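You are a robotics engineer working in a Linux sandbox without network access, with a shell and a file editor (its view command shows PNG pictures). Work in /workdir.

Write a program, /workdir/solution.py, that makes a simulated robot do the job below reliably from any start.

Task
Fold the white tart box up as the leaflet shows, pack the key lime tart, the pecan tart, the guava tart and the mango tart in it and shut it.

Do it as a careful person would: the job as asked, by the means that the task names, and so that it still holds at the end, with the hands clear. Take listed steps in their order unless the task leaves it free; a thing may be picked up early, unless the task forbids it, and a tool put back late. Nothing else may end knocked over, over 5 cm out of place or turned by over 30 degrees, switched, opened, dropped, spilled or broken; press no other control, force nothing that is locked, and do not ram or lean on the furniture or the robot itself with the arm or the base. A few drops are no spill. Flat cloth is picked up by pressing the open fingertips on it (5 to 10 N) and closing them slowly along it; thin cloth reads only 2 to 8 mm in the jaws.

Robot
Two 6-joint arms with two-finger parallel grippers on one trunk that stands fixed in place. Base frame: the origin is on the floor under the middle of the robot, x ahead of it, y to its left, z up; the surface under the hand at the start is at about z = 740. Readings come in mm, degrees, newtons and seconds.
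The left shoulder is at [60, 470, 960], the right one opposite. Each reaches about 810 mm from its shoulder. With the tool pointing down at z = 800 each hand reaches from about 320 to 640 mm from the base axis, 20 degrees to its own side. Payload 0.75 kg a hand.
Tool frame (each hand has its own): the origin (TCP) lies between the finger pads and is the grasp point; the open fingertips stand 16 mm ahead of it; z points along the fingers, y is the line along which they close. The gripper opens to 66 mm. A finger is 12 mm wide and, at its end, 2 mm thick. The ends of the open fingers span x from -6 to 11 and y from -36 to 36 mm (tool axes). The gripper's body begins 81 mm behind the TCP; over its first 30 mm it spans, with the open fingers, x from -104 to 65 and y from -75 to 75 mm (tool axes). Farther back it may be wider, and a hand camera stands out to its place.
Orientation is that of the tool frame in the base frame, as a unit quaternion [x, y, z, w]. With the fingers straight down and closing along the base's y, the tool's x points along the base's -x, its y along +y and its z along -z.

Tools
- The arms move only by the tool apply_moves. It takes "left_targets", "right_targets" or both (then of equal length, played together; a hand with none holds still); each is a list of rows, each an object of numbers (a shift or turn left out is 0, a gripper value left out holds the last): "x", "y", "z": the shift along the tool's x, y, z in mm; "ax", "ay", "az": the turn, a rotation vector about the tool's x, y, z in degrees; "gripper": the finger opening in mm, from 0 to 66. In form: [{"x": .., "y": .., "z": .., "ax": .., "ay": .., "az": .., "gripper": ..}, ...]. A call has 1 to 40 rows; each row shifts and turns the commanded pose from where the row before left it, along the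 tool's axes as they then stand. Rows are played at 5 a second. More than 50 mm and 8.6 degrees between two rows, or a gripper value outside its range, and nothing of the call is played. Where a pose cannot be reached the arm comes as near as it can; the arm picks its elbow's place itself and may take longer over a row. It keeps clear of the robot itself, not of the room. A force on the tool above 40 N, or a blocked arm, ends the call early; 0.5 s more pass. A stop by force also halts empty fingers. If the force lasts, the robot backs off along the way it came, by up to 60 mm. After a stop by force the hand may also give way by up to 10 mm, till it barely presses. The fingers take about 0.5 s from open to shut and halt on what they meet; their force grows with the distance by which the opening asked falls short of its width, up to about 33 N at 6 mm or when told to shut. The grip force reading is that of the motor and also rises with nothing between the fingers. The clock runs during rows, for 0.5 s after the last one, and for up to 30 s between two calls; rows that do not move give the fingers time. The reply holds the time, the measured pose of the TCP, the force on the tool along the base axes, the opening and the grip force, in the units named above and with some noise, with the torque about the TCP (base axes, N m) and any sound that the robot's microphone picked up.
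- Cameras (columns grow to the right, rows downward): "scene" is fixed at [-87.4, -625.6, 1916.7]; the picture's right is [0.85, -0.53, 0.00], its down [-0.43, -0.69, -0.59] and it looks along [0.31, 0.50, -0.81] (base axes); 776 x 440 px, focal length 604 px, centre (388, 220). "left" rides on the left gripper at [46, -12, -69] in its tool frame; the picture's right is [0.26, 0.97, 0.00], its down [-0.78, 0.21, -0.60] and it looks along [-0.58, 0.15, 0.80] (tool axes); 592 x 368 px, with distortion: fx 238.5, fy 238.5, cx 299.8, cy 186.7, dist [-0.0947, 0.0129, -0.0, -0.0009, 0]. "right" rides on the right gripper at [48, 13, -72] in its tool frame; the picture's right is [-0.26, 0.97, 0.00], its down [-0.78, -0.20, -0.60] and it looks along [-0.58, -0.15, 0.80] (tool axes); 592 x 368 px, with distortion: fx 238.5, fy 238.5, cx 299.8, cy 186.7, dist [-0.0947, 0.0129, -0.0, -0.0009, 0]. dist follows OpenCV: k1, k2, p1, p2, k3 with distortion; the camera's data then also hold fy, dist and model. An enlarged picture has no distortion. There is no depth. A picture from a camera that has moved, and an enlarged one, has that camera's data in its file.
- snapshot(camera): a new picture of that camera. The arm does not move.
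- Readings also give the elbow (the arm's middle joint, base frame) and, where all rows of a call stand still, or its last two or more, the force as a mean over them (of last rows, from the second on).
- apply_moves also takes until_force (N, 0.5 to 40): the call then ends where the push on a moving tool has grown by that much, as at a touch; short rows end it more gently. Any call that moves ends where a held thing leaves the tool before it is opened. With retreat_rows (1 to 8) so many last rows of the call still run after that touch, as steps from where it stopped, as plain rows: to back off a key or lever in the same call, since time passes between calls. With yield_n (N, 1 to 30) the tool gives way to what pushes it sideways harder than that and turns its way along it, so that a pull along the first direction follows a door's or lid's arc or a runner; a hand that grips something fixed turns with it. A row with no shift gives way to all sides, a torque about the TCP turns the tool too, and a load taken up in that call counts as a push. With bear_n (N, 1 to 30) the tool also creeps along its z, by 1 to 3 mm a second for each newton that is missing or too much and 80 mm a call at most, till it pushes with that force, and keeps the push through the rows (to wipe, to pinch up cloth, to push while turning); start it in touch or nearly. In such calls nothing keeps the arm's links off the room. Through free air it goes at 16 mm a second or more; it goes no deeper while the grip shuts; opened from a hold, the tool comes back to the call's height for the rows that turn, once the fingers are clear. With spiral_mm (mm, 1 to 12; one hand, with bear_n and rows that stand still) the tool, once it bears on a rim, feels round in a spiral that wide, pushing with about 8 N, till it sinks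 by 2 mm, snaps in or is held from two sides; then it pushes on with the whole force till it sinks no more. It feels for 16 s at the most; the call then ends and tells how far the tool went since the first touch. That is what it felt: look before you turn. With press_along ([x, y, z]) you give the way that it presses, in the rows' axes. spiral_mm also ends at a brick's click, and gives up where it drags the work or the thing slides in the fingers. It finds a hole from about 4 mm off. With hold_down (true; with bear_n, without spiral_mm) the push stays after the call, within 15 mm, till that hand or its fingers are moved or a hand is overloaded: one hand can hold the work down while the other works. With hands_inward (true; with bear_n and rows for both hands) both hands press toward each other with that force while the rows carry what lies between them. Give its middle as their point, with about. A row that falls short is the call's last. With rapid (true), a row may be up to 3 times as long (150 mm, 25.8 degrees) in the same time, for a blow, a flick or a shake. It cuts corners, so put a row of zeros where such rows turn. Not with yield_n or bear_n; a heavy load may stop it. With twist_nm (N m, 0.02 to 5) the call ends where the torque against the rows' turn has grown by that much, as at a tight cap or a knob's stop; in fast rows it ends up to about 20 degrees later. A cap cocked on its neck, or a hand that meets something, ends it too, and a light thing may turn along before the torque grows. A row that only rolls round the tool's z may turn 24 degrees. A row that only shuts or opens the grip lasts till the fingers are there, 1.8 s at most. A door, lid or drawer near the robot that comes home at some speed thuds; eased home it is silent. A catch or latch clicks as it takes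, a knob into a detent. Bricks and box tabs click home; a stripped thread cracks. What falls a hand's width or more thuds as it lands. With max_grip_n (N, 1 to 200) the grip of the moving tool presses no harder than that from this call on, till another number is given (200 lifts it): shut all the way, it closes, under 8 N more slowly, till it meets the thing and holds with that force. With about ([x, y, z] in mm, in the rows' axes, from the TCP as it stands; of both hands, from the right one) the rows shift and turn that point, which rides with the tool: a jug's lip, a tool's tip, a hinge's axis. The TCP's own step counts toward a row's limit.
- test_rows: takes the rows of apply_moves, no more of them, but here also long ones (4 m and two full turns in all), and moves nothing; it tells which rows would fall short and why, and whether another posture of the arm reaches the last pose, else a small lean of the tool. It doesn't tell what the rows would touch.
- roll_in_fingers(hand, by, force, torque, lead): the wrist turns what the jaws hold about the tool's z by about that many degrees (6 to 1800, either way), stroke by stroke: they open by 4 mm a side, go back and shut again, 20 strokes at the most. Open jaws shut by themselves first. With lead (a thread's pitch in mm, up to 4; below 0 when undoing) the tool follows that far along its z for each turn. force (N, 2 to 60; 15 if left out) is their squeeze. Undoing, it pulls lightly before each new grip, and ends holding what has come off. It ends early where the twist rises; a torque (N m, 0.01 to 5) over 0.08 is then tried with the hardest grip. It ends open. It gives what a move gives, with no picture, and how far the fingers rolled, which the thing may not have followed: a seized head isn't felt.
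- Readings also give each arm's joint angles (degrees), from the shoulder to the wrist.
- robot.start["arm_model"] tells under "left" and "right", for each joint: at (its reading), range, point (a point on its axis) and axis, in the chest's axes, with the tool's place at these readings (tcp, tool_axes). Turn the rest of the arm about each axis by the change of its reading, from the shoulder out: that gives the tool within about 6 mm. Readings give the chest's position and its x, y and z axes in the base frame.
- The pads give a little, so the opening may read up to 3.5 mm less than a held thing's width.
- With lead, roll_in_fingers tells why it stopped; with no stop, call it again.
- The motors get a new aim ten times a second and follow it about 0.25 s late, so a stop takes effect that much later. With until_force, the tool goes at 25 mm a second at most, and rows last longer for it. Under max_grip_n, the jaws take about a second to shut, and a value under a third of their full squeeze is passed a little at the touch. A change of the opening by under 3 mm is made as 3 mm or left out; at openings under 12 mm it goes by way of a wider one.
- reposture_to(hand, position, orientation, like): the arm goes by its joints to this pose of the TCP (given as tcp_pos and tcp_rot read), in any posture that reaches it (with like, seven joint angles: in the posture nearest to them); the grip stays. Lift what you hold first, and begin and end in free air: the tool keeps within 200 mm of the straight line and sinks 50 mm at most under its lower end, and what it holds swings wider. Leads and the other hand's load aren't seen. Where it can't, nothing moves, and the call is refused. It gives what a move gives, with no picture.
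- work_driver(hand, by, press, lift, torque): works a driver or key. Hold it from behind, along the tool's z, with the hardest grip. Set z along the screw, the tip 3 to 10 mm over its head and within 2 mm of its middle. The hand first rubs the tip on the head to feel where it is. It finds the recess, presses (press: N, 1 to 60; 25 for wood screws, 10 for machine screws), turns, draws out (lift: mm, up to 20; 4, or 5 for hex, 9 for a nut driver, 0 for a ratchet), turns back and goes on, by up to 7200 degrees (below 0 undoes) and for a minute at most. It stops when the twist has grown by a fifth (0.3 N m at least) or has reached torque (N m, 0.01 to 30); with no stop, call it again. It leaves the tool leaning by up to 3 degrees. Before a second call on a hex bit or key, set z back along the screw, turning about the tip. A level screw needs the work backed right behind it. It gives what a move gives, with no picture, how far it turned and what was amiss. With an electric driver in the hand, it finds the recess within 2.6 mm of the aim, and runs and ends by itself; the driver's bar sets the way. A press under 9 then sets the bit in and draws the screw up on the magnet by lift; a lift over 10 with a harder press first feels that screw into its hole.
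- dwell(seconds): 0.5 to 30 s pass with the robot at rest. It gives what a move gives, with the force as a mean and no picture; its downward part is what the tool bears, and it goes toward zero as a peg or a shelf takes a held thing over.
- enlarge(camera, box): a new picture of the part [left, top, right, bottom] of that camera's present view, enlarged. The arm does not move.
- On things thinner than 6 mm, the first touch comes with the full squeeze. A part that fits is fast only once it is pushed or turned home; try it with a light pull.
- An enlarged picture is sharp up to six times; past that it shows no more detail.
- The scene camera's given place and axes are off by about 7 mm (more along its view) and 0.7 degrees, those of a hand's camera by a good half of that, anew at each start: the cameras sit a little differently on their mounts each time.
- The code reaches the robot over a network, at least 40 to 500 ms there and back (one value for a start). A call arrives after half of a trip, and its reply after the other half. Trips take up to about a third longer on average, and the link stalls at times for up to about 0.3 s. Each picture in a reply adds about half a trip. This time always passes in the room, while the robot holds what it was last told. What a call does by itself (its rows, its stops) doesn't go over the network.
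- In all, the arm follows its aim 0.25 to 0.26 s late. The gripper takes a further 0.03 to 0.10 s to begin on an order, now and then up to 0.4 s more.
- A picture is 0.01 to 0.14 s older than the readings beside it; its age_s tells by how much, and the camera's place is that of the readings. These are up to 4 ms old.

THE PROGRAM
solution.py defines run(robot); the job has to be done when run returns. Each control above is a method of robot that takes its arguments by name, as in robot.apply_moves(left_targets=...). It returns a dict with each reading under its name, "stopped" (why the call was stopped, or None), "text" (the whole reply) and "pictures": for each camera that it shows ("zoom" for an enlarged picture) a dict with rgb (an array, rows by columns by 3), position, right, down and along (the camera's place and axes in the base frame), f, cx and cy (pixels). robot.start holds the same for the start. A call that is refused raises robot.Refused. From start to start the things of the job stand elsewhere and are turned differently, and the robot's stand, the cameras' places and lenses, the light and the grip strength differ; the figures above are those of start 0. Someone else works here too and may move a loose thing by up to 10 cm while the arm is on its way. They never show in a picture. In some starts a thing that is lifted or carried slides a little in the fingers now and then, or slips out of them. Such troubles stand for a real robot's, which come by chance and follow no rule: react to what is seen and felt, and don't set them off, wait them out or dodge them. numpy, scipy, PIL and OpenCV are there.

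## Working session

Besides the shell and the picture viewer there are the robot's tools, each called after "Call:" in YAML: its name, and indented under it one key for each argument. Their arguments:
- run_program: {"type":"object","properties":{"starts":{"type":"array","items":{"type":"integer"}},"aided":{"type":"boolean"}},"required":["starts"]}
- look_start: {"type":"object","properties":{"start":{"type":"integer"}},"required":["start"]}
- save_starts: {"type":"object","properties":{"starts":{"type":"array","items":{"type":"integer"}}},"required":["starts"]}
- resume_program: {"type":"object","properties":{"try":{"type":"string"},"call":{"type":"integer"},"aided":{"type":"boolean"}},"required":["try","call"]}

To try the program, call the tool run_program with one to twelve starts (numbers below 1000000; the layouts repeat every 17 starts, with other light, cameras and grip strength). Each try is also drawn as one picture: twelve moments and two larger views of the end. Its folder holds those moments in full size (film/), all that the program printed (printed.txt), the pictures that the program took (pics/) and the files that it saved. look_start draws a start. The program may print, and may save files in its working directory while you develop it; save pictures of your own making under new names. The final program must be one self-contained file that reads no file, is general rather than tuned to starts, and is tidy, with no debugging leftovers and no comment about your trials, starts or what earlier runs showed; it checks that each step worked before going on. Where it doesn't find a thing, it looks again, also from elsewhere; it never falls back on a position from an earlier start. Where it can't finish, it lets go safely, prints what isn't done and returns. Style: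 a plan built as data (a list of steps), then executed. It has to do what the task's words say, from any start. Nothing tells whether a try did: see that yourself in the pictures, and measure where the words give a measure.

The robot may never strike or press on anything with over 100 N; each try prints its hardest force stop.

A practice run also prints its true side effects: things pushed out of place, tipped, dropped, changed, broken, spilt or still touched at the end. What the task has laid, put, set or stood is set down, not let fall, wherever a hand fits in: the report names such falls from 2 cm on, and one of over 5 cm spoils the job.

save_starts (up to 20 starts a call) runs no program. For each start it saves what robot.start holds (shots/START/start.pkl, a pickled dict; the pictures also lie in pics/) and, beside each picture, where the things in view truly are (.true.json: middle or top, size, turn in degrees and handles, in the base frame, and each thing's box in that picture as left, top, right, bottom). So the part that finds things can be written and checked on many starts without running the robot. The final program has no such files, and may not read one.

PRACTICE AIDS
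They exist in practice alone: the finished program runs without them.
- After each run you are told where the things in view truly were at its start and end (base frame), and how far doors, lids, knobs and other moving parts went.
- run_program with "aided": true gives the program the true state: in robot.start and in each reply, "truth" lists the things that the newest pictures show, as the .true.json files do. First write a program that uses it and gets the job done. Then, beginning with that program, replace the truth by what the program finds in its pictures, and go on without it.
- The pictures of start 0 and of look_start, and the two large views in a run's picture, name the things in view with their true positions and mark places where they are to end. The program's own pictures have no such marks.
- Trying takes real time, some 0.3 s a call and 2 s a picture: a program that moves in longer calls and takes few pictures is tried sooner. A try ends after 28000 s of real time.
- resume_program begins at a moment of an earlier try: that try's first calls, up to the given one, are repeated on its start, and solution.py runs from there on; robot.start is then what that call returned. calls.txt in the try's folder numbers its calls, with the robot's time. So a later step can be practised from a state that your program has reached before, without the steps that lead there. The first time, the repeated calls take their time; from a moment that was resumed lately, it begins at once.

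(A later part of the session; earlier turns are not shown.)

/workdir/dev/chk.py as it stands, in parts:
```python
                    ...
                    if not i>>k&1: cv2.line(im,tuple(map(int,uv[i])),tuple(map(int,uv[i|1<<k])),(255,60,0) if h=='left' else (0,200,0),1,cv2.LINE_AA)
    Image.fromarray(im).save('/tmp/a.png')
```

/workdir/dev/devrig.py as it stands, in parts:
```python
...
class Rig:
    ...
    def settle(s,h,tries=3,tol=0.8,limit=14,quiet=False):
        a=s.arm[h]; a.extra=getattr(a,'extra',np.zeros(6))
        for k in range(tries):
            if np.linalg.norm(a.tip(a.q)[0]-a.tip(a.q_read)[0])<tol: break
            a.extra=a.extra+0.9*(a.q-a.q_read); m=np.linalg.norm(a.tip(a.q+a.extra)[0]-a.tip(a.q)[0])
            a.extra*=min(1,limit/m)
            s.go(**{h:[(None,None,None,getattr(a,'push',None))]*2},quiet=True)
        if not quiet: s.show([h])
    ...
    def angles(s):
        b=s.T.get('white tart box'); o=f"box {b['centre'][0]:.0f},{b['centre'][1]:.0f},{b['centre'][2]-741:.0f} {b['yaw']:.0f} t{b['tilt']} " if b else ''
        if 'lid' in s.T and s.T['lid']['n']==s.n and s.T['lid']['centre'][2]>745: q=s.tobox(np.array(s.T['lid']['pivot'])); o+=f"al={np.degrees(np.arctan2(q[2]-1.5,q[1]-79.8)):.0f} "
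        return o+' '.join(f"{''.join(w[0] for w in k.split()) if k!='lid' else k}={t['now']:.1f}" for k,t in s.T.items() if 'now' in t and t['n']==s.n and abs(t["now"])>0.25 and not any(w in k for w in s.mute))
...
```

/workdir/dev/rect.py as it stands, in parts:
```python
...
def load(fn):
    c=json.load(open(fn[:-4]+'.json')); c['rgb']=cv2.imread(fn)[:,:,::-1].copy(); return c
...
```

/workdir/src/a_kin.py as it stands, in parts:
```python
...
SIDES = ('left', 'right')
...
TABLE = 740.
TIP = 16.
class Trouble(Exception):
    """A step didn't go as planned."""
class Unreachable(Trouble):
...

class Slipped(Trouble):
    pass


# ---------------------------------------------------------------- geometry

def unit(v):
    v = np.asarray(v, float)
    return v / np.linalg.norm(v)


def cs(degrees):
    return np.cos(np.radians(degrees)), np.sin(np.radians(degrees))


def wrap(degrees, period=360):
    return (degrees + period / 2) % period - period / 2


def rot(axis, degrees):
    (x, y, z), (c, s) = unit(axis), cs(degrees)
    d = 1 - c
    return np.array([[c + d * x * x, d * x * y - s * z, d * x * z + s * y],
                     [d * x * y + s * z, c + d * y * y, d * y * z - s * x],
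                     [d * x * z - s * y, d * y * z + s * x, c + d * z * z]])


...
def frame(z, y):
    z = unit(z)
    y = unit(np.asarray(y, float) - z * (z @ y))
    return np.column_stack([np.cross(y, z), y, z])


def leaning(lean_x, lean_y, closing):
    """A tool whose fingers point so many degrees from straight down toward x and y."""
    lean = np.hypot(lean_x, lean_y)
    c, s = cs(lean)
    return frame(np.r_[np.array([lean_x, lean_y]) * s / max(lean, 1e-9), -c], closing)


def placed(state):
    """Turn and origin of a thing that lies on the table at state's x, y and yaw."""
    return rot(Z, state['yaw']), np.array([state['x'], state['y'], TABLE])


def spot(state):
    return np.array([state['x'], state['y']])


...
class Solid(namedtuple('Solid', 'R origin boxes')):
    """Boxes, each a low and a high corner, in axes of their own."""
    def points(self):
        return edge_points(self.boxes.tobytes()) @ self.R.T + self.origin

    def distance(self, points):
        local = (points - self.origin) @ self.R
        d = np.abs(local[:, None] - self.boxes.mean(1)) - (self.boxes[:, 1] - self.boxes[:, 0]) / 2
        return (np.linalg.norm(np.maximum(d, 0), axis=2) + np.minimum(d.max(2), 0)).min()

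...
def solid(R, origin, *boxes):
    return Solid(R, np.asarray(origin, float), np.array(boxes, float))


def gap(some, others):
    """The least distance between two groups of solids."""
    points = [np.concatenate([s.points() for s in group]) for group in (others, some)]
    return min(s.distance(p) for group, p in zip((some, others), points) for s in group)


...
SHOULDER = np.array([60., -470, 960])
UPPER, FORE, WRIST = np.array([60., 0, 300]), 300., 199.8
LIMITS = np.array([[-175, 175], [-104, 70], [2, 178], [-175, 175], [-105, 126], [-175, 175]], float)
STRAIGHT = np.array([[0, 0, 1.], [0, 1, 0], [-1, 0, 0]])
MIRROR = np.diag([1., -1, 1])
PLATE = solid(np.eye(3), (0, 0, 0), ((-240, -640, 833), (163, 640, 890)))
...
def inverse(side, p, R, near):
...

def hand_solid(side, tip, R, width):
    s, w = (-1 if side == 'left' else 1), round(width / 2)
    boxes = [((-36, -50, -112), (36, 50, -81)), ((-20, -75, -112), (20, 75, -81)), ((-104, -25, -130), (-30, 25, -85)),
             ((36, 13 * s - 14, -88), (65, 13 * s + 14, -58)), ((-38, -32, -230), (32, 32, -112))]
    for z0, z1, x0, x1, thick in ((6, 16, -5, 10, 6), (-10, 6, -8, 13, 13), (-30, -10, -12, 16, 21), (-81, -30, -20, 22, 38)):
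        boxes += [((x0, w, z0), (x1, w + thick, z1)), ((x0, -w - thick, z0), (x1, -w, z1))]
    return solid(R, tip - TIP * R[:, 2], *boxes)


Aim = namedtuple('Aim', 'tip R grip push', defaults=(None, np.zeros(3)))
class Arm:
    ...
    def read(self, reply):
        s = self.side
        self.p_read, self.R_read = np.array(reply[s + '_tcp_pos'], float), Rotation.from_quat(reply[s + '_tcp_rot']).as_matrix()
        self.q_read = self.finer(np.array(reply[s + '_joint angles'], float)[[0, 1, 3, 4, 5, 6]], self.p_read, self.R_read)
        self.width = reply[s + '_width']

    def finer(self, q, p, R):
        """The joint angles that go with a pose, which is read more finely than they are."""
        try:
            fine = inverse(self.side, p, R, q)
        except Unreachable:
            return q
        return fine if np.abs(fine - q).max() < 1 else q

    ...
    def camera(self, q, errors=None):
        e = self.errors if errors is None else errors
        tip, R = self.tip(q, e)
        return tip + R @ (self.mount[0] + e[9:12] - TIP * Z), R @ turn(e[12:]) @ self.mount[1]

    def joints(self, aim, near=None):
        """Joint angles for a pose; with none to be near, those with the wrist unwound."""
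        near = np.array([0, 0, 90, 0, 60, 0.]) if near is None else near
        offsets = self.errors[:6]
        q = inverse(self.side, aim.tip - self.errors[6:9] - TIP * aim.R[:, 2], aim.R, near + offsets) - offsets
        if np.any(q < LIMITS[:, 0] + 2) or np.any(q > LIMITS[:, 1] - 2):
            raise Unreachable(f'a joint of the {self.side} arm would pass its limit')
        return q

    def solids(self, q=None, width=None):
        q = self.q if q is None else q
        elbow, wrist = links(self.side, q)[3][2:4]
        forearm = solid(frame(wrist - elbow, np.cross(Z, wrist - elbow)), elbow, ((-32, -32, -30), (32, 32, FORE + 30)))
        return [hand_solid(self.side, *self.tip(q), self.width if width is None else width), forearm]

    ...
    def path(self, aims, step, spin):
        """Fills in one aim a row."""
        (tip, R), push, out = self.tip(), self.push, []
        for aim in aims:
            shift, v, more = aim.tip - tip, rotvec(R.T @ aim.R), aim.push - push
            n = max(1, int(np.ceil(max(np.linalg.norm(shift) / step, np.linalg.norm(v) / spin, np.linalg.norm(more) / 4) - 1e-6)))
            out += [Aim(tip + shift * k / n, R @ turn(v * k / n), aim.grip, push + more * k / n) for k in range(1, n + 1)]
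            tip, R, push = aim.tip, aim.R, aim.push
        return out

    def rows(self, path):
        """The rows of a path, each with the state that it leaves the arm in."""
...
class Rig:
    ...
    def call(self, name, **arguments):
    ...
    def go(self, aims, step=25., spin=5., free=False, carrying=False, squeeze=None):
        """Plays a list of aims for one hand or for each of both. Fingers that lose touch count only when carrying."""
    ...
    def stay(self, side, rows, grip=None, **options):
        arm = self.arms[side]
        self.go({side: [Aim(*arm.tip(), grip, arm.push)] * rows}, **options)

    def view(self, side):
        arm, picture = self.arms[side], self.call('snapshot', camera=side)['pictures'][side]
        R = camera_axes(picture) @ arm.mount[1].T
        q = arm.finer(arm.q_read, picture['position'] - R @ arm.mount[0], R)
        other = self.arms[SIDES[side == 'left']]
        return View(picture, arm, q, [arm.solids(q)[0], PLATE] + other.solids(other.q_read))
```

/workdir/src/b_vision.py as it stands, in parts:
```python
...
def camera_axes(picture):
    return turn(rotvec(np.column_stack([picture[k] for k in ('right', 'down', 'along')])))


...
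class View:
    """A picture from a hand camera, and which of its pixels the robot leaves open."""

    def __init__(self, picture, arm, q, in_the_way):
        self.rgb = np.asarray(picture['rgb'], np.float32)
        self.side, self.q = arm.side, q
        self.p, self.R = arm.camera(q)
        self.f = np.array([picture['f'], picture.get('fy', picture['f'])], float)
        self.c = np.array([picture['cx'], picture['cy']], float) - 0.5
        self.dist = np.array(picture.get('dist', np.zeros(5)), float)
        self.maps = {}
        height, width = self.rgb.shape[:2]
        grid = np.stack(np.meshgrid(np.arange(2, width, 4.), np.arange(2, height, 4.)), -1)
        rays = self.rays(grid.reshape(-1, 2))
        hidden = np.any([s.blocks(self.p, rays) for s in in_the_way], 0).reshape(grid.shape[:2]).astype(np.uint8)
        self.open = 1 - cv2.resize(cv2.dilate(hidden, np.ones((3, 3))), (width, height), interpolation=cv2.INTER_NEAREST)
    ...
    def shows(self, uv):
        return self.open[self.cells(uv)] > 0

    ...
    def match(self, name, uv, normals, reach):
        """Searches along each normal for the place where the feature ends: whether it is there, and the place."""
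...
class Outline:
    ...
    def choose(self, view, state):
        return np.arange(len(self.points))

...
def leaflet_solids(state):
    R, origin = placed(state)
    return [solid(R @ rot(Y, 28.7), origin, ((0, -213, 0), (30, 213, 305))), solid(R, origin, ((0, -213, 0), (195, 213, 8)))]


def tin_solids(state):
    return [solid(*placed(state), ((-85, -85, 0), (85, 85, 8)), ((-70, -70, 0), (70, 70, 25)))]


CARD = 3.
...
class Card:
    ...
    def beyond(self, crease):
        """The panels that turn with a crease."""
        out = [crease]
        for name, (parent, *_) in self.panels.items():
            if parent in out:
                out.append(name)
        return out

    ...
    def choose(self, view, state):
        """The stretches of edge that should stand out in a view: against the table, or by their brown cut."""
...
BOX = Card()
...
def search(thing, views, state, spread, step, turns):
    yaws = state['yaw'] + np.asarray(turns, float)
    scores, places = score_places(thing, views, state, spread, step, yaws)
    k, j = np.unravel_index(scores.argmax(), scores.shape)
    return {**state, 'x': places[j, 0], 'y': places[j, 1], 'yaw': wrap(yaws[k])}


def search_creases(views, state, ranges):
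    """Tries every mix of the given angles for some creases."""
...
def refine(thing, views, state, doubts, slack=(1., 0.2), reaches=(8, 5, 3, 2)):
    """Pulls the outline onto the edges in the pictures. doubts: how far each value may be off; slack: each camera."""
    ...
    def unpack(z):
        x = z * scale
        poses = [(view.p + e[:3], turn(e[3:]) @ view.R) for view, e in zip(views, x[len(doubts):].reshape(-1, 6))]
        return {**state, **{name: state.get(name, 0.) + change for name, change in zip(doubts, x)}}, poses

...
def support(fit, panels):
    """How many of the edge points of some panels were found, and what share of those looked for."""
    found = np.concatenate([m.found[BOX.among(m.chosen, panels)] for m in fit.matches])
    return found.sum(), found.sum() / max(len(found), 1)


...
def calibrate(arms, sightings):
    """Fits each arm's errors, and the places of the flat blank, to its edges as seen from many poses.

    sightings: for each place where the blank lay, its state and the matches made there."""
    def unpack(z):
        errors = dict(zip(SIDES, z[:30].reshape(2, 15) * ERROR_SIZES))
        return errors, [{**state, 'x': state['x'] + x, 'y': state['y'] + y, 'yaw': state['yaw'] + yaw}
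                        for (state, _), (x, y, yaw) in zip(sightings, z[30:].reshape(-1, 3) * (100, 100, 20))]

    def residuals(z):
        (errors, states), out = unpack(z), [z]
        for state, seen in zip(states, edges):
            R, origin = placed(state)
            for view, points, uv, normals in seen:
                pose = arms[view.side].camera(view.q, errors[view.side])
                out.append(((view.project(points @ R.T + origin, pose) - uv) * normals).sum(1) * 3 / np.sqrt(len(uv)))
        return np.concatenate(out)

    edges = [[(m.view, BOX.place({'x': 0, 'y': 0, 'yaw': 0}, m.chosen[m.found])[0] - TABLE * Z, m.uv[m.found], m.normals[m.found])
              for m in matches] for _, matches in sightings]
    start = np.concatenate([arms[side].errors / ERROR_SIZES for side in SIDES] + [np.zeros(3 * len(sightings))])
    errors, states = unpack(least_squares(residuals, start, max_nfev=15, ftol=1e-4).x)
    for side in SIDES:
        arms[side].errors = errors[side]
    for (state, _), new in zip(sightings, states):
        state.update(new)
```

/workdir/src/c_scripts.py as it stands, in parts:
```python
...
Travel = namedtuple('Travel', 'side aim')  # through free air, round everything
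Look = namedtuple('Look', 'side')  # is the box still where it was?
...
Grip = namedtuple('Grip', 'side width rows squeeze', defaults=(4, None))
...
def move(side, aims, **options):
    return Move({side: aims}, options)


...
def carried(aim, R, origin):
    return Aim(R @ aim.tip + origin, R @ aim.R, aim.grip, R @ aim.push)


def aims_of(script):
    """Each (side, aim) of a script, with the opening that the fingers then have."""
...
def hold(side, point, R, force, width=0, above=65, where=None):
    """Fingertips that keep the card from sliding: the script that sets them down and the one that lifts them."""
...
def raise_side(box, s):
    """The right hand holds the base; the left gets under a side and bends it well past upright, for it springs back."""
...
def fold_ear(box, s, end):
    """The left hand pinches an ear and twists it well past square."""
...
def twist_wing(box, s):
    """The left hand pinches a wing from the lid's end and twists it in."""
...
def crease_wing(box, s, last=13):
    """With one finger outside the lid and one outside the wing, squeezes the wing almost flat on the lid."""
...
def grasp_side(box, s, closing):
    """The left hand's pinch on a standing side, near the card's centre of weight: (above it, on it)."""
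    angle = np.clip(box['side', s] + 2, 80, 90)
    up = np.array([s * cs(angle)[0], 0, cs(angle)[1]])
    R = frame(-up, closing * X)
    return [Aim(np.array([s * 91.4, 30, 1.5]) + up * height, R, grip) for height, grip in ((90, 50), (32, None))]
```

```bash
cd /workdir; python3 - <<'E'
import re
p='src/a_kin.py'; s=open(p).read()
s=s.replace('''    def joints(self, aim, near=None):
        """Joint angles for a pose; with none to be near, those with the wrist unwound."""
        near = np.array([0, 0, 90, 0, 60, 0.]) if near is None else near
        offsets = self.errors[:6]
        q = inverse(self.side, aim.tip - self.errors[6:9] - TIP * aim.R[:, 2], aim.R, near + offsets) - offsets
        if np.any(q < LIMITS[:, 0] + 2) or np.any(q > LIMITS[:, 1] - 2):
            raise Unreachable(f'a joint of the {self.side} arm would pass its limit')
        return q
''','''    def solve(self, aim, near=UNWOUND):
        offsets = self.errors[:6]
        return inverse(self.side, aim.tip - self.errors[6:9] - TIP * aim.R[:, 2], aim.R, near + offsets) - offsets

    def joints(self, aim, near=UNWOUND):
        q = self.solve(aim, near)
        if np.any(q < LIMITS[:, 0] + 2) or np.any(q > LIMITS[:, 1] - 2):
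            raise Unreachable(f'a joint of the {self.side} arm would pass its limit')
        return q

    def spare_reach(self, aim):
        wrist = aim.tip - self.errors[6:9] - (TIP + WRIST) * aim.R[:, 2]
        return REACH - np.linalg.norm(wrist - (MIRROR @ SHOULDER if self.side == 'left' else SHOULDER))

    def easy_poses(self, aims):
        """The joint angles of those aims that the arm takes with some way to spare."""
        poses = [self.solve(aim) for aim in aims if self.spare_reach(aim) > 10]
        return [q for q in poses if spare_turn(q) > 10]
''')
s=s.replace('''STRAIGHT = np.array''','''UNWOUND = np.array([0, 0, 90, 0, 60, 0.])
REACH = 596.
STRAIGHT = np.array''')
s=s.replace('''def hand_solid(side''','''def spare_turn(q):
    """How far the joints are from their limits, and the wrist from straight."""
    return min((q - LIMITS[:, 0]).min(), (LIMITS[:, 1] - q).min(), q[4])


def hand_solid(side''')
s=s.replace('''    def view(self, side):
        arm, picture = self.arms[side], self.call('snapshot', camera=side)['pictures'][side]
        R = camera_axes(picture) @ arm.mount[1].T
        q = arm.finer(arm.q_read, picture['position'] - R @ arm.mount[0], R)
        other = self.arms[SIDES[side == 'left']]
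        return View(picture, arm, q, [arm.solids(q)[0], PLATE] + other.solids(other.q_read))
''','''    def settle(self, side, aim, **options):
        """Goes to an aim through free air and makes up for what the arm falls short of it."""
        arm = self.arms[side]
        self.go({side: [aim]}, free=True, **options)
        for _ in range(2):
            if np.linalg.norm(arm.tip(arm.q_read)[0] - aim.tip) > 1.2:
                arm.q = arm.q_read
                self.go({side: [aim] * 2}, free=True, **options)

    def other(self, side):
        return self.arms[SIDES[side == 'left']]

    def view(self, camera, in_the_way=()):
        picture, in_the_way = self.call('snapshot', camera=camera)['pictures'][camera], [PLATE, *in_the_way]
        if camera not in SIDES:
            return View(picture, (np.array(picture['position']), camera_axes(picture)), in_the_way)
        arm, other = self.arms[camera], self.other(camera)
        R = camera_axes(picture) @ arm.mount[1].T
        q = arm.finer(arm.q_read, picture['position'] - R @ arm.mount[0], R)
        return View(picture, arm.camera(q), in_the_way + arm.solids(q)[:1] + other.solids(other.q_read), camera, q)
''')
s=s.replace('''class Slipped(Trouble):
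    pass
''','''class Slipped(Trouble):
    pass


class Moved(Trouble):
    pass
''')
open(p,'w').write(s)
p='src/b_vision.py'; s=open(p).read()
s=s.replace('''    """A picture from a hand camera, and which of its pixels the robot leaves open."""

    def __init__(self, picture, arm, q, in_the_way):
        self.rgb = np.asarray(picture['rgb'], np.float32)
        self.side, self.q = arm.side, q
        self.p, self.R = arm.camera(q)
''','''    """A picture, the pose of its camera, and which of its pixels the robot leaves open."""

    def __init__(self, picture, pose, in_the_way, side=None, q=None):
        self.rgb = np.asarray(picture['rgb'], np.float32)
        (self.p, self.R), self.side, self.q = pose, side, q
''')
s=s.replace('''    sightings: for each place where the blank lay, its state and the matches made there."""''','''    sightings: for each place where the blank lay, its state and the matches made there.
    Returns the mean miss, in pixels, in the view that agrees least."""''')
s=s.replace('''        return np.concatenate(out)

    edges =''','''        return out

    edges =''')
s=s.replace('''    errors, states = unpack(least_squares(residuals, start, max_nfev=15, ftol=1e-4).x)
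''','''    best = least_squares(lambda z: np.concatenate(residuals(z)), start, max_nfev=15, ftol=1e-4).x
    errors, states = unpack(best)
''')
s=s.rstrip('\n')+'''
    return max(map(np.linalg.norm, residuals(best)[1:])) / 3
'''
open(p,'w').write(s)
E
cat > src/d_work.py <<'E'


# ---------------------------------------------------------------- where a script fits

TOP = solid(np.eye(3), (0, 0, 0), ((170, -500, TABLE - 30), (800, 800, TABLE)))
TRUNK = solid(np.eye(3), (0, 0, 0), ((-130, -130, 600), (130, 130, 833)))
POSE = ('x', 'y', 'yaw')
AMPLE, ENOUGH = 22., 9.


def posed(values, state=None):
    return {**(state or {}), **dict(zip(POSE, values))}


def pose_of(state):
    return np.array([state[name] for name in POSE], float)


class Room:
    """The room that the arms and the card have during a script, depending on where the box lies."""

    def __init__(self, job, script, nearest=295):
        self.job, self.aims, self.nearest = job, aims_of(script), nearest
        self.hands = np.concatenate([hand_solid(side, aim.tip, aim.R, aim.grip).points() for side, aim in self.aims])
        self.card = np.concatenate([s.points() for s in BOX.solids(posed((0, 0, 0), job.box))]) - TABLE * Z

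    def margins(self, pose):
        R, origin = placed(posed(pose))
        near, reach, turning = dict.fromkeys(SIDES, UNWOUND), dict.fromkeys(SIDES, AMPLE), AMPLE
        for side, aim in self.aims:
            arm, aim = self.job.arms[side], carried(aim, R, origin)
            reach[side] = min(reach[side], arm.spare_reach(aim))
            if arm.spare_reach(aim) > -5:
                near[side] = arm.solve(aim, near[side])
                turning = min(turning, 2 * spare_turn(near[side]) - 6)
        hands, card = self.hands @ R.T + origin, self.card @ R.T + origin
        others = leaflet_solids(self.job.leaflet)[:1] + tin_solids(self.job.tin)
        return np.array([*reach.values(), turning, pose[0] - self.nearest, PLATE.distance(hands), TRUNK.distance(card)]
                        + [s.distance(points) for s in others for points in (hands, card)])

    def least(self, pose):
        return self.margins(pose).min()

    def best(self, usual, turning=True, ample=AMPLE):
        """The pose near a usual one that has ample room, or else the most."""
        def pose(change):
            return usual + np.r_[change[:2], change[2] / 3 if turning else 0]

        def residuals(change):
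            return np.r_[np.maximum(ample - self.margins(pose(change)), 0) ** 2 / ample, 0.03 * change]
        return pose(least_squares(residuals, np.full(2 + turning, 0.1), x_scale=200, diff_step=None, max_nfev=25, ftol=1e-3).x)


# ---------------------------------------------------------------- working at the table

def gaze(arm, eye, target, azimuth):
    """The aim that puts a hand's camera at a place and has a target in the open part of its picture."""
    R = frame(target - eye, np.r_[cs(azimuth), 0]) @ rot(Y, 16)
    return Aim(eye - R @ (arm.mount[0] - TIP * Z), R, 66)


def rest(side):
    return Aim(np.array([330, 380 if side == 'left' else -380, 1040.]), leaning(0, 0, Y))


# Where each camera looks from, and at what, from the middle of the box.
ON_BASE = {'right': ((0, -190, 230), (0, -20, 10)), 'left': ((0, 110, 270), (0, 40, 0))}
ON_LID = {'right': ((0, -160, 250), (0, 60, 60)), 'left': ((0, 190, 400), (0, 150, 100))}
SCANS = {'side': range(0, 141, 4), 'ear': range(-60, 141, 5), 'front': range(0, 111, 4), 'rim': range(0, 121, 15),
         'inner': range(0, 121, 6), 'back': range(0, 111, 4), 'lid': range(0, 111, 4), 'wing': range(0, 151, 5), 'flap': range(0, 121, 5)}


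def scan_of(crease):
    return SCANS[crease if isinstance(crease, str) else crease[0]]


class Job(Rig):
    """What is known of the things on the table, and the means to move among them and to move them."""

    def __init__(self, robot):
        super().__init__(robot)
        self.box = self.leaflet = self.tin = self.tin_home = self.held = None
        self.sightings, self.wary = [], True

    def obstacles(self, side):
        known = ((self.box, BOX.solids), (self.leaflet, leaflet_solids), (self.tin, tin_solids))
        return [TOP, PLATE] + self.other(side).solids() + [s for state, solids in known if state for s in solids(state)]

    def travel(self, side, aim, **options):
        """Goes to an aim by the joints, as directly as the things round it allow."""
        arm, things = self.arms[side], self.obstacles(side)
        ends, width = (arm.q, arm.joints(aim)), arm.width if aim.grip is None else aim.grip
        rooms = [(arm.tip(q)[0], gap(arm.solids(q, width), things)) for q in ends]

        def lifted(q, level):
            tip, R = arm.tip(q)
            higher = Aim(np.r_[tip[:2], max(tip[2], level)], R)
            return arm.solve(higher, q) if arm.spare_reach(higher) > 0 else q

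        def through(corners):
            path = []
            for a, b in zip(corners, corners[1:]):
                count = int(np.ceil(max(np.abs(b - a).max() / 6.5, np.linalg.norm(arm.tip(b)[0] - arm.tip(a)[0]) / 36) - 1e-6))
                path += [a + (b - a) * k / count for k in range(1, count + 1)]
            return path or [corners[-1]]

        def lack(path):
            return max(max(min(25, *(room + 0.3 * np.linalg.norm(arm.tip(q)[0] - tip) for tip, room in rooms))
                           - gap(arm.solids(q, width), things), 3 - spare_turn(q)) for q in path)
        aside = arm.joints(rest(side))
        detours = [[]] + [[np.r_[aside[:5], q[5]] for q in ends]]
        tried = []
        for detour, level in itertools.product(detours, (0, 850, 910, 980, 1060)):
            path = through([ends[0], lifted(ends[0], level), *detour, lifted(ends[1], level), ends[1]])
            tried.append((lack(path), path))
            if tried[-1][0] < 4:
                break
        worst, path = min(tried, key=lambda option: option[0])
        if worst > 15:
            raise Unreachable(f'no free way for the {side} hand')
        self.go({side: [Aim(*arm.tip(q), aim.grip) for q in path]}, 45, 8, free=True, **{'squeeze': 200, **options})

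    def retire(self, side):
        if np.linalg.norm(self.arms[side].tip()[0] - rest(side).tip) > 10:
            self.travel(side, rest(side))

    def vantage(self, side, eye, target):
        """Takes a camera to a place, or as near to it as the arm goes with ease."""
        arm, things = self.arms[side], self.obstacles(side)
        for share in (0, 0.12, 0.25, 0.45, 0.7):
            place = eye + (rest(side).tip + 60 * Z - eye) * share
            poses = arm.easy_poses([gaze(arm, place, target, azimuth) for azimuth in range(0, 360, 30)])
            for q in sorted(poses, key=lambda q: np.abs(q - arm.q).max() + 0.3 * abs(q[5])):
                if gap(arm.solids(q, 66), things) > 28:
                    return self.travel(side, Aim(*arm.tip(q), 66))
        self.retire(side)

    def view_from(self, side, eye, target):
        self.vantage(side, np.array(eye, float), np.array(target, float))
        return self.view(side)

    def fit_box(self, views, spread, creases):
        """Fits the box near its last known state; if the given creases aren't as thought, tries all their angles."""
        def fitted(state):
            doubts = {name: 3 for name in BOX.names[1:] if state.get(name) or name in creases}
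            return refine(BOX, views, state, {'x': 5, 'y': 5, 'yaw': 2, **doubts})
        state = self.box
        if spread > 50:
            state = search(BOX, views, state, (spread, spread), 10, range(-36, 37, 4))
        fit = fitted(search(BOX, views, state, (min(spread, 50),) * 2, 4, range(-8, 9, 2)))
        if not all(shown(fit, crease) for crease in creases):
            state = fit.state
            for crease in creases:
                state = search_creases(views, state, {crease: scan_of(crease)})
            fit = max(fit, fitted(state), key=lambda option: option.count * option.share)
        return fit

    def look(self, creases=()):
        """Measures the box with both cameras, from other places too if need be."""
        eyes = ON_LID if 20 < self.box.get('back', 0) < 70 else ON_BASE
        for swing, higher in ((0, 0), (35, 50), (-35, 100)):
            origin = placed(self.box)[1]
            for side, (eye, target) in eyes.items():
                self.vantage(side, origin + rot(Z, swing) @ eye + higher * Z, origin + target)
            views = [self.view(side, leaflet_solids(self.leaflet)[:1]) for side in eyes]
            for spread in (44, 150):
                fit = self.fit_box(views, spread, creases)
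                if fit.share > 0.6 and fit.count > 60 and all(shown(fit, crease) for crease in creases):
                    self.box = fit.state
                    return fit
        raise Trouble('the box cannot be made out')

    def glance(self, side):
        fit = refine(BOX, [self.view(side)], self.box, {'x': 6, 'y': 6, 'yaw': 2})
        looked_for = sum(len(m.found) for m in fit.matches)
        if looked_for > 25 and (fit.share < 0.35 or np.linalg.norm(spot(fit.state) - spot(self.box)) > 8):
            raise Moved('the box seems to have moved')

    def play(self, script):
        R, origin = placed(self.box)
        aims = [(side, carried(aim, R, origin)) for side, aim in aims_of(script)]
        for side, arm in self.arms.items():
            others = [hand_solid(s, aim.tip, aim.R, aim.grip) for s, aim in aims if s != side]
            if len(others) == len(aims) or others and gap(arm.solids(), others[::3]) < 45:
                self.retire(side)
        for part in script:
            if isinstance(part, Travel):
                self.travel(part.side, carried(part.aim, R, origin))
            elif isinstance(part, Move):
                self.go({side: [carried(aim, R, origin) for aim in some] for side, some in part.aims.items()}, **part.options)
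            elif isinstance(part, Grip):
                self.stay(part.side, part.rows, part.width, squeeze=part.squeeze)
            elif isinstance(part, Wait):
                self.call('dwell', seconds=part.seconds)
            elif self.wary:
                self.glance(part.side)

    def let_go(self):
        """Sets down a tart in hand, opens the fingers a little and draws both hands back along them."""
        if self.held:
            self.go({'right': self.held}, step=12)
            self.held = None
        for side, arm in self.arms.items():
            tip, R = arm.tip()
            if gap(arm.solids()[:1], self.obstacles(side)) < 20:
                self.stay(side, 3, min(arm.width + 16, 66), squeeze=200)
                back = [Aim(tip - far * R[:, 2], R) for far in (20, 45, 70)]
                self.go({side: [Aim(tip, R)] + [aim for aim in back if arm.spare_reach(aim) > 0]}, step=12)

    def position(self, build, usual):
        """Has the box lie where a script fits, near its usual place if it must be moved."""
        for _ in range(7):
            room, standing = Room(self, build(self.box)), [s for s in (1, -1) if self.box.get(('side', s), 0) > 70]
            here = pose_of(self.box)
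            if room.least(here) > ENOUGH:
                return
            goal = room.best(np.r_[usual, 0 if standing else here[2]], bool(standing))
            if room.least(here) > room.least(goal) - 4:
                return
            if standing:
                self.carry(goal, standing)
            else:
                self.drag(goal[:2])
            self.look()
        raise Trouble('the box cannot be put where there is room')

    def drag(self, goal):
        """Slides the flat blank some way toward a place, under the left fingertips."""
        R, origin = placed(self.box)
        shift = goal - spot(self.box)
        far, way = min(np.linalg.norm(shift), 110), np.r_[unit(shift), 0] @ R

        def script(point, closing):
            down, up = hold('left', point, leaning(0, 0, closing), 8, 66)
            pressed = down[-1].aims['left'][-1]
            end = pressed._replace(tip=pressed.tip + far * way)
            return down + [move('left', [end._replace(push=end.push + 4 * way)], step=8), move('left', [Aim(end.tip, end.R)]),
                           move('left', [Aim(end.tip + 60 * Z, end.R)], free=True)]
        options = [script(np.array([x, y, CARD]), closing) for x in (0, -45, 45) for y in (35, 170, -40) for closing in (Y, -Y, X, -X)]
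        self.play(max(options, key=lambda option: Room(self, option, 0).margins(pose_of(self.box))[[0, 2, 4, 6]].min()))

    def route(self, room, goal):
        """Poses that lead the box to a goal, each shifted to where there is room: (the least room, the poses)."""
        here = pose_of(self.box)
        count = int(max(np.linalg.norm(goal[:2] - here[:2]) / 50, abs(goal[2] - here[2]) / 10)) + 1
        poses, aside = [], np.zeros(3)
        for k in range(1, count):
            direct = here + (goal - here) * k / count
            poses.append(room.best(direct + 0.7 * aside, False, 15))
            aside = poses[-1] - direct
        return min(map(room.least, [here, *poses, goal])), poses + [goal]

    def carry(self, goal, standing):
        """The left hand pinches a standing side and slides the box to a goal."""
        options, turned = [], wrap(goal[2] - self.box['yaw'])
        for s, closing, more in itertools.product(standing, (1, -1), (turned, turned - np.sign(turned) * 360)):
            above, on = grasp_side(self.box, s, closing)
            room = Room(self, [move('left', [above, on])], 220)
            start = self.arms['left'].easy_poses([carried(on, *placed(self.box))])
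            if start and abs(more) < 230 and abs(start[0][5] + more) < 200:
                least, poses = self.route(room, np.r_[goal[:2], self.box['yaw'] + more])
                aims = [carried(on, *placed(posed(pose))) for pose in poses]
                if self.follows('left', start[0], aims):
                    options.append((min(least, 15) - 0.01 * abs(start[0][5]), above, on, aims))
        if not options:
            raise Unreachable('no hold to carry the box by')
        _, above, on, aims = max(options, key=lambda option: option[0])
        self.play([Travel('left', above), Look('left'), move('left', [on], free=True), Grip('left', 0, 4, 200)])
        self.go({'left': aims}, step=12, spin=3, carrying=True)
        self.box = posed(goal, self.box)
        self.stay('left', 3, 36)
        self.go({'left': [carried(above._replace(grip=None), *placed(self.box))]}, free=True)

    def follows(self, side, q, aims):
        try:
            for aim in aims:
                q = self.arms[side].joints(aim, q)
        except Unreachable:
            return False
        return True


def shown(fit, crease):
    count, share = support(fit, BOX.beyond(crease))
    return count >= 6 and share > 0.55
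E
cat > dev/env.py <<'E'
import glob,pickle,json,sys,time,os
exec(''.join(open(f).read() for f in sorted(glob.glob('/workdir/src/*.py'))))
np.set_printoptions(precision=1,suppress=True,linewidth=190)
def fmt(st): return ' '.join(f"{k if isinstance(k,str) else k[0]+''.join('+' if v>0 else '-' for v in k[1:])}={v:.1f}" for k,v in st.items() if isinstance(v,(int,float,np.floating)))
def draw(view,items,k=1):
    im=np.ascontiguousarray(view.rgb[:,:,::-1].astype(np.uint8)); im[view.open==0]=im[view.open==0]//2+np.array([60,0,0],np.uint8)
    im=cv2.resize(im,None,fx=k,fy=k)
    for thing,st in items:
        ch=thing.choose(view,st); uv,n=view.edges(*thing.place(st,ch)); ok=view.shows(uv)
        if not ok.any(): continue
        f,m=view.match(thing.feature,uv[ok],n[ok],2)
        for p,g in zip(uv[ok],f&(np.linalg.norm(m-uv[ok],axis=1)<1.5)): cv2.circle(im,tuple(np.rint((p+.5)*k-.5).astype(int).tolist()),1,(0,255,0) if g else (255,0,255),-1)
    return im
def sheet(ims,cols,fn='/tmp/a.png',scale=1):
    ims=[cv2.resize(i,None,fx=scale,fy=scale,interpolation=cv2.INTER_AREA) for i in ims]; ims+=[ims[0]*0]*(-len(ims)%cols)
    cv2.imwrite(fn,np.vstack([np.hstack(ims[i:i+cols]) for i in range(0,len(ims),cols)]))
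E
cat > /tmp/t2.py <<'E'
exec(open('/workdir/dev/env.py').read())
L=pickle.load(open('/workdir/dev/layouts.pkl','rb'))
class Rb: start=pickle.load(open('/workdir/shots/13/start.pkl','rb'))
job=Job(Rb)
flat={}
sides={('side',1):89,('side',-1):89,**{('ear',s,e):-35 for s in(1,-1) for e in (1,-1)}}
ears={**sides,**{('ear',s,e):89 for s in(1,-1) for e in (1,-1)}}
fr={**ears,'front':90,'rim':90,'inner':90}; bk={**fr,'back':41,'lid':8,('wing',1):0,('wing',-1):0,'flap':0}; w1={**bk,('wing',1):54,('wing',-1):54}; w2={**bk,('wing',1):93,('wing',-1):93}; fl={**w2,'flap':54}
A=(342,127);B=(402,100);F=(352,135);G=(345,50)
S=[('near',lambda b:raise_side(b,-1),{('side',1):89,('ear',1,1):-35,('ear',1,-1):-35},B)]+[(f'ear{s}{e}',lambda b,s=s,e=e:fold_ear(b,s,e),sides,F) for s in (1,-1) for e in (1,-1)]+[('front',raise_front,ears,F),('roll',roll_front,ears,F),('click',click_tabs,fr,G),('back',raise_back,fr,G)]+[(f'tw{s}',lambda b,s=s:twist_wing(b,s),bk,G) for s in (1,-1)]+[(f'cr{s}',lambda b,s=s:crease_wing(b,s),w1,G) for s in (1,-1)]+[('flap',bend_flap,w2,G),('shut',shut_lid,fl,G)]
if __name__=='__main__':
  print('reachL reachR turn edge plate trunk leafH leafC tinH tinC tartH tartC')
  for k in range(17):
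    job.leaflet=L[k]['leaflet']; job.tin=dict(L[k]['tin']); job.box=dict(L[k]['box'])
    if k in (5,7,11,14,15,16): job.tin.update(y=-205,yaw=0)
    t=time.time(); room=Room(job,raise_side(job.box,1 if abs(job.box['yaw'])<90 else -1)); g=room.best(np.r_[A,job.box['yaw']],False)
    print(k,pose_of(job.box),round(room.least(pose_of(job.box))),'->',g,np.minimum(room.margins(g),99).round().astype(int),round(time.time()-t,1))
  for k in (11,3,13):
    job.leaflet=L[k]['leaflet']; job.tin=dict(L[k]['tin'])
    if k in (5,7,11,14,15,16): job.tin.update(y=-205,yaw=0)
    for n,f,st,u in S:
        job.box={**st,'x':u[0],'y':u[1],'yaw':0}; t=time.time(); room=Room(job,f(job.box)); g=room.best(np.r_[u,0.])
        print(k,n,round(room.least(np.r_[u,0.])),'->',g,np.minimum(room.margins(g),99).round().astype(int),round(time.time()-t,1))
E
python3 /tmp/t2.py
```

```text
reachL reachR turn edge plate trunk leafH leafC tinH tinC tartH tartC
0 [300.  95. -17.] -6 -> [342. 127. -17.] [22 22 22 47 55 36 71 61 99 99] 0.1
1 [334. 129. -12.] 22 -> [342. 127. -12.] [22 22 22 47 63 44 83 99 99 40] 0.1
2 [295. 150.  10.] 0 -> [342. 127.  10.] [22 22 22 47 95 64 99 84 99 99] 0.1
3 [311.  53.  20.] 3 -> [334.6 123.8  20. ] [22 22 21 40 97 46 66 21 99 99] 0.3
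4 [425. 147.  -8.] -1 -> [342. 127.  -8.] [22 22 22 47 69 52 99 99 99 99] 0.1
5 [361. 249.   9.] -52 -> [342. 127.   9.] [22 22 22 47 94 65 92 99 99 40] 0.1
6 [417.  78.   1.] -16 -> [342. 127.   1.] [22 22 22 47 85 68 99 99 99 59] 0.1
7 [312. 231.  13.] -19 -> [342. 127.  13.] [22 22 22 47 98 62 99 99 99 38] 0.1
8 [ 410.  142. -167.] -5 -> [ 342.  127. -167.] [22 22 22 47 98 62 99 99 99 43] 0.1
9 [428.  93.  15.] 9 -> [341.9 126.9  15. ] [22 22 22 47 99 60 99 99 99 99] 0.1
10 [303. 132. -21.] -9 -> [341.7 127.2 -21. ] [22 22 21 47 50 29 56 23 99 99] 0.1
11 [302. 157. -10.] 7 -> [314.  168.8 -10. ] [22 22 22 19 38 20 18 45 99 82] 0.3
12 [319. 137.  11.] 22 -> [342. 127.  11.] [22 22 22 47 96 64 93 95 99 99] 0.1
13 [410.  74.  -7.] -28 -> [342. 127.  -7.] [22 22 22 47 71 54 99 99 99 77] 0.1
14 [502. 266.   3.] -134 -> [342. 127.   3.] [22 22 22 47 87 67 99 99 99 48] 0.1
15 [ 333.  290. -155.] -100 -> [ 342.  127. -155.] [22 22 13 47 99 48 75 93 99 -3] 0.1
16 [416. 367.  17.] -194 -> [340.8 125.3  17. ] [22 22 21 46 99 57 99 99 99 39] 0.2
11 near -12 -> [398.7 100.8  -0.4] [22 22 16 99 21 99  9 -9 98 25] 0.4
11 ear11 -1 -> [338.1 131.7  -4.4] [22 22 22 43 60 71 36 21 47 50] 0.8
11 ear1-1 -1 -> [333.4 139.1  -2.7] [22 22 22 38 63 70 20 21 50 60] 0.5
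11 ear-11 -1 -> [356.  127.9  -8.4] [22 22 22 61 21 82 99 21 47 41] 0.5
11 ear-1-1 -1 -> [373.6 225.   -6.6] [22 22 22 79  8 99 12  9 55 99] 0.6
11 front 11 -> [340.8 145.6  -5.1] [22 22 21 46 95 99 32 49 20 63] 0.5
11 roll 12 -> [345.4 123.8  -1.4] [22 22 20 50 99 99 74 39 25 46] 0.3
11 click 22 -> [345.  50.   0.] [22 22 22 50 99 99 74 37 65 85] 0.0
11 back 22 -> [345.  50.   0.] [22 22 22 50 99 99 82 37 48 85] 0.1
11 tw1 19 -> [343.6  51.1  -0.1] [22 22 20 49 99 94 80 39 99 86] 0.5
11 tw-1 20 -> [343.7  47.8  -0.1] [22 22 21 49 24 92 79 38 99 83] 0.2
11 cr1 20 -> [343.7  47.8  -0.1] [22 22 21 49 99 99 53 38 99 83] 0.1
11 cr-1 -13 -> [345.2  50.1  -0. ] [ 22  22  19  50 -13  99  78  37  99  85] 0.0
11 flap 22 -> [345.  50.   0.] [22 22 22 50 99 99 74 37 99 85] 0.1
11 shut 22 -> [345.  50.   0.] [22 22 22 50 99 99 94 37 46 85] 0.1
3 near 0 -> [396.1 103.6  -7.9] [22 22 21 99 20 99 65 20 99 99] 0.5
3 ear11 22 -> [352. 135.   0.] [22 22 22 57 92 95 70 52 68 99] 0.1
3 ear1-1 19 -> [349.9 137.3   0.1] [22 22 21 55 90 93 50 55 70 99] 0.3
3 ear-11 -1 -> [366.9 135.   -3.3] [22 22 22 72 20 99 99 44 69 99] 0.4
3 ear-1-1 -1 -> [380.4 140.3  -4.6] [22 22 22 85 20 99 20 34 69 99] 0.4
3 front 13 -> [347.5 130.2  -2.5] [22 22 21 53 99 99 54 86 77 99] 0.3
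3 roll 12 -> [345.4 123.8  -1.4] [22 22 20 50 99 99 99 88 59 99] 0.3
3 click 22 -> [345.  50.   0.] [22 22 22 50 99 99 99 83 99 99] 0.0
3 back 22 -> [345.  50.   0.] [22 22 22 50 99 99 99 83 89 99] 0.1
3 tw1 19 -> [343.6  51.1  -0.1] [22 22 20 49 99 94 99 87 99 99] 0.4
3 tw-1 20 -> [343.7  47.8  -0.1] [22 22 21 49 24 92 99 87 99 99] 0.2
3 cr1 20 -> [343.7  47.8  -0.1] [22 22 21 49 99 99 90 87 99 99] 0.1
3 cr-1 -13 -> [345.2  50.1  -0. ] [ 22  22  19  50 -13  99  99  86  99  99] 0.0
3 flap 22 -> [345.  50.   0.] [22 22 22 50 99 99 99 86 99 99] 0.1
3 shut 22 -> [345.  50.   0.] [22 22 22 50 99 99 99 86 59 99] 0.1
13 near 15 -> [398.7  92.1  -2.4] [22 22 20 99 21 99 99 99 99 21] 0.3
13 ear11 22 -> [352. 135.   0.] [22 22 22 57 92 95 99 99 52 79] 0.1
13 ear1-1 19 -> [349.9 137.3   0.1] [22 22 21 55 90 93 99 99 54 82] 0.3
13 ear-11 -1 -> [366.9 135.   -3.3] [22 22 22 72 20 99 99 99 54 74] 0.4
13 ear-1-1 -1 -> [365.1 149.9   4. ] [22 22 22 70 20 99 99 99 20 89] 0.4
13 front 13 -> [347.5 130.2  -2.5] [22 22 21 53 99 99 99 99 35 77] 0.3
13 roll 12 -> [345.4 123.8  -1.4] [22 22 20 50 99 99 99 99 34 71] 0.3
13 click 22 -> [345.  50.   0.] [22 22 22 50 99 99 99 99 99 99] 0.0
13 back 22 -> [345.  50.   0.] [22 22 22 50 99 99 99 99 63 99] 0.1
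13 tw1 19 -> [343.6  51.1  -0.1] [22 22 20 49 99 94 99 99 99 99] 0.4
13 tw-1 20 -> [343.7  47.8  -0.1] [22 22 21 49 24 92 99 99 99 99] 0.2
13 cr1 20 -> [343.7  47.8  -0.1] [22 22 21 49 99 99 99 99 99 99] 0.1
13 cr-1 -13 -> [345.2  50.1  -0. ] [ 22  22  19  50 -13  99  99  99  99  99] 0.0
13 flap 22 -> [345.  50.   0.] [22 22 22 50 99 99 99 99 99 99] 0.1
13 shut 22 -> [345.  50.   0.] [22 22 22 50 99 99 99 99 57 99] 0.1
```

```bash
cd /workdir; python3 - <<'E'
p='src/d_work.py'; s=open(p).read()
a=s.index('    def best(self'); b=s.index('# ---------------------------------------------------------------- working at')
s=s[:a]+'''    def best(self, usual, turning=True, ample=AMPLE):
        """The pose near a usual one that has ample room, or else the most; found by ever finer steps."""
        @functools.lru_cache(maxsize=None)
        def cost(change):
            return (np.maximum(ample - self.margins(usual + np.array(change) / (1, 1, 3)), 0) ** 3).sum() + 0.04 * np.dot(change, change)
        ways, change = np.array(list(itertools.product((0, -1, 1), (0, -1, 1), (0, -1, 1) if turning else (0,)))), (0, 0, 0)
        for step in (32, 16, 8, 4, 2):
            last = None
            while change != last and cost(change) > 0:
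                last, change = change, min(map(tuple, change + ways * step), key=cost)
        return usual + np.array(change) / (1, 1, 3)


'''+s[b:]
s=s.replace("others = leaflet_solids(self.job.leaflet)[:1] + tin_solids(self.job.tin)","others = leaflet_solids(self.job.leaflet) + tin_solids(self.job.tin)")
s=s.replace("leaflet_solids(self.leaflet)[:1]","leaflet_solids(self.leaflet)")
s=s.replace("[[0, 2, 4, 6]]","[[0, 2, 4, 6]]")
open(p,'w').write(s)
p='src/b_vision.py'; s=open(p).read()
s=s.replace('''    return [solid(R @ rot(Y, 28.7), origin, ((0, -213, 0), (30, 213, 305))), solid(R, origin, ((0, -213, 0), (195, 213, 8)))]''','''    return [solid(R @ rot(Y, 28.7), origin, ((0, -213, 0), (170, 213, 305)))]''')
s=s.replace('''((-85, -85, 0), (85, 85, 8)), ((-70, -70, 0), (70, 70, 25)))]''','''((-85, -85, -60), (85, 85, 8)), ((-68, -68, 0), (68, 68, 25)))]''')
open(p,'w').write(s)
E
cat >> /tmp/t2.py <<'E'
  job.box={**w1,'x':345,'y':50,'yaw':0}; R,o=placed(job.box)
  for side,aim in aims_of(crease_wing(job.box,-1)):
    if side=='left':
        a=carried(aim,R,o); h=hand_solid(side,a.tip,a.R,a.grip); print(a.tip,a.R[:,2],np.array([PLATE.distance(Solid(h.R,h.origin,h.boxes[i:i+1]).points()) for i in range(5)]))
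E
python3 /tmp/t2.py | grep -v -E "^(3|13) (ear1|click|back|tw|cr1|flap|shut)|^([0-9]|1[02346]) \["
```

```text
reachL reachR turn edge plate trunk leafH leafC tinH tinC tartH tartC
11 [302. 157. -10.] 7 -> [314. 173. -10.] [22 22 20 19 38 20 19 45 99 86] 0.4
15 [ 333.  290. -155.] -100 -> [ 332.  113. -155.] [22 22 21 37 99 34 87 99 99 -8] 0.4
11 near -12 -> [378.  140.   -8.7] [22 22 13 83  2 87 41  2 99 53] 1.6
11 ear11 -1 -> [338.  131.   -4.7] [22 22 22 43 59 71 36 22 48 49] 1.5
11 ear1-1 -1 -> [332.  137.   -2.7] [22 22 22 37 61 69 21 22 50 57] 1.7
11 ear-11 -1 -> [356.  129.   -8.7] [22 22 22 61 21 81 99 20 47 42] 1.4
11 ear-1-1 -1 -> [366. 103.   0.] [22 22 22 71 13 99 78  7  7 27] 1.4
11 front 11 -> [340.  145.   -5.3] [22 22 22 45 93 99 34 49 21 62] 1.2
11 roll 12 -> [344. 123.  -2.] [22 22 21 49 99 99 77 41 28 44] 1.3
11 click 22 -> [345.  50.   0.] [22 22 22 50 99 99 74 37 65 85] 0.0
11 back 22 -> [345.  50.   0.] [22 22 22 50 99 99 82 37 48 85] 0.0
11 tw1 19 -> [337.   52.   -0.7] [22 22 21 42 99 90 85 45 99 86] 1.1
11 tw-1 20 -> [343.  46.   0.] [22 22 22 48 24 91 79 38 99 81] 1.0
11 cr1 20 -> [343.  46.   0.] [22 22 22 48 99 99 53 38 99 81] 0.5Traceback (most recent call last):
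  File "/tmp/t2.py", line 22, in <module>
    job.box={**st,'x':u[0],'y':u[1],'yaw':0}; t=time.time(); room=Room(job,f(job.box)); g=room.best(np.r_[u,0.])
                                                                                          ~~~~~~~~~^^^^^^^^^^^^^
  File "<string>", line 1157, in best
  File "<string>", line 1152, in cost
  File "<string>", line 1138, in margins
  File "<string>", line 244, in solve
  File "<string>", line 174, in inverse
Unreachable: the left hand cannot reach that far
```

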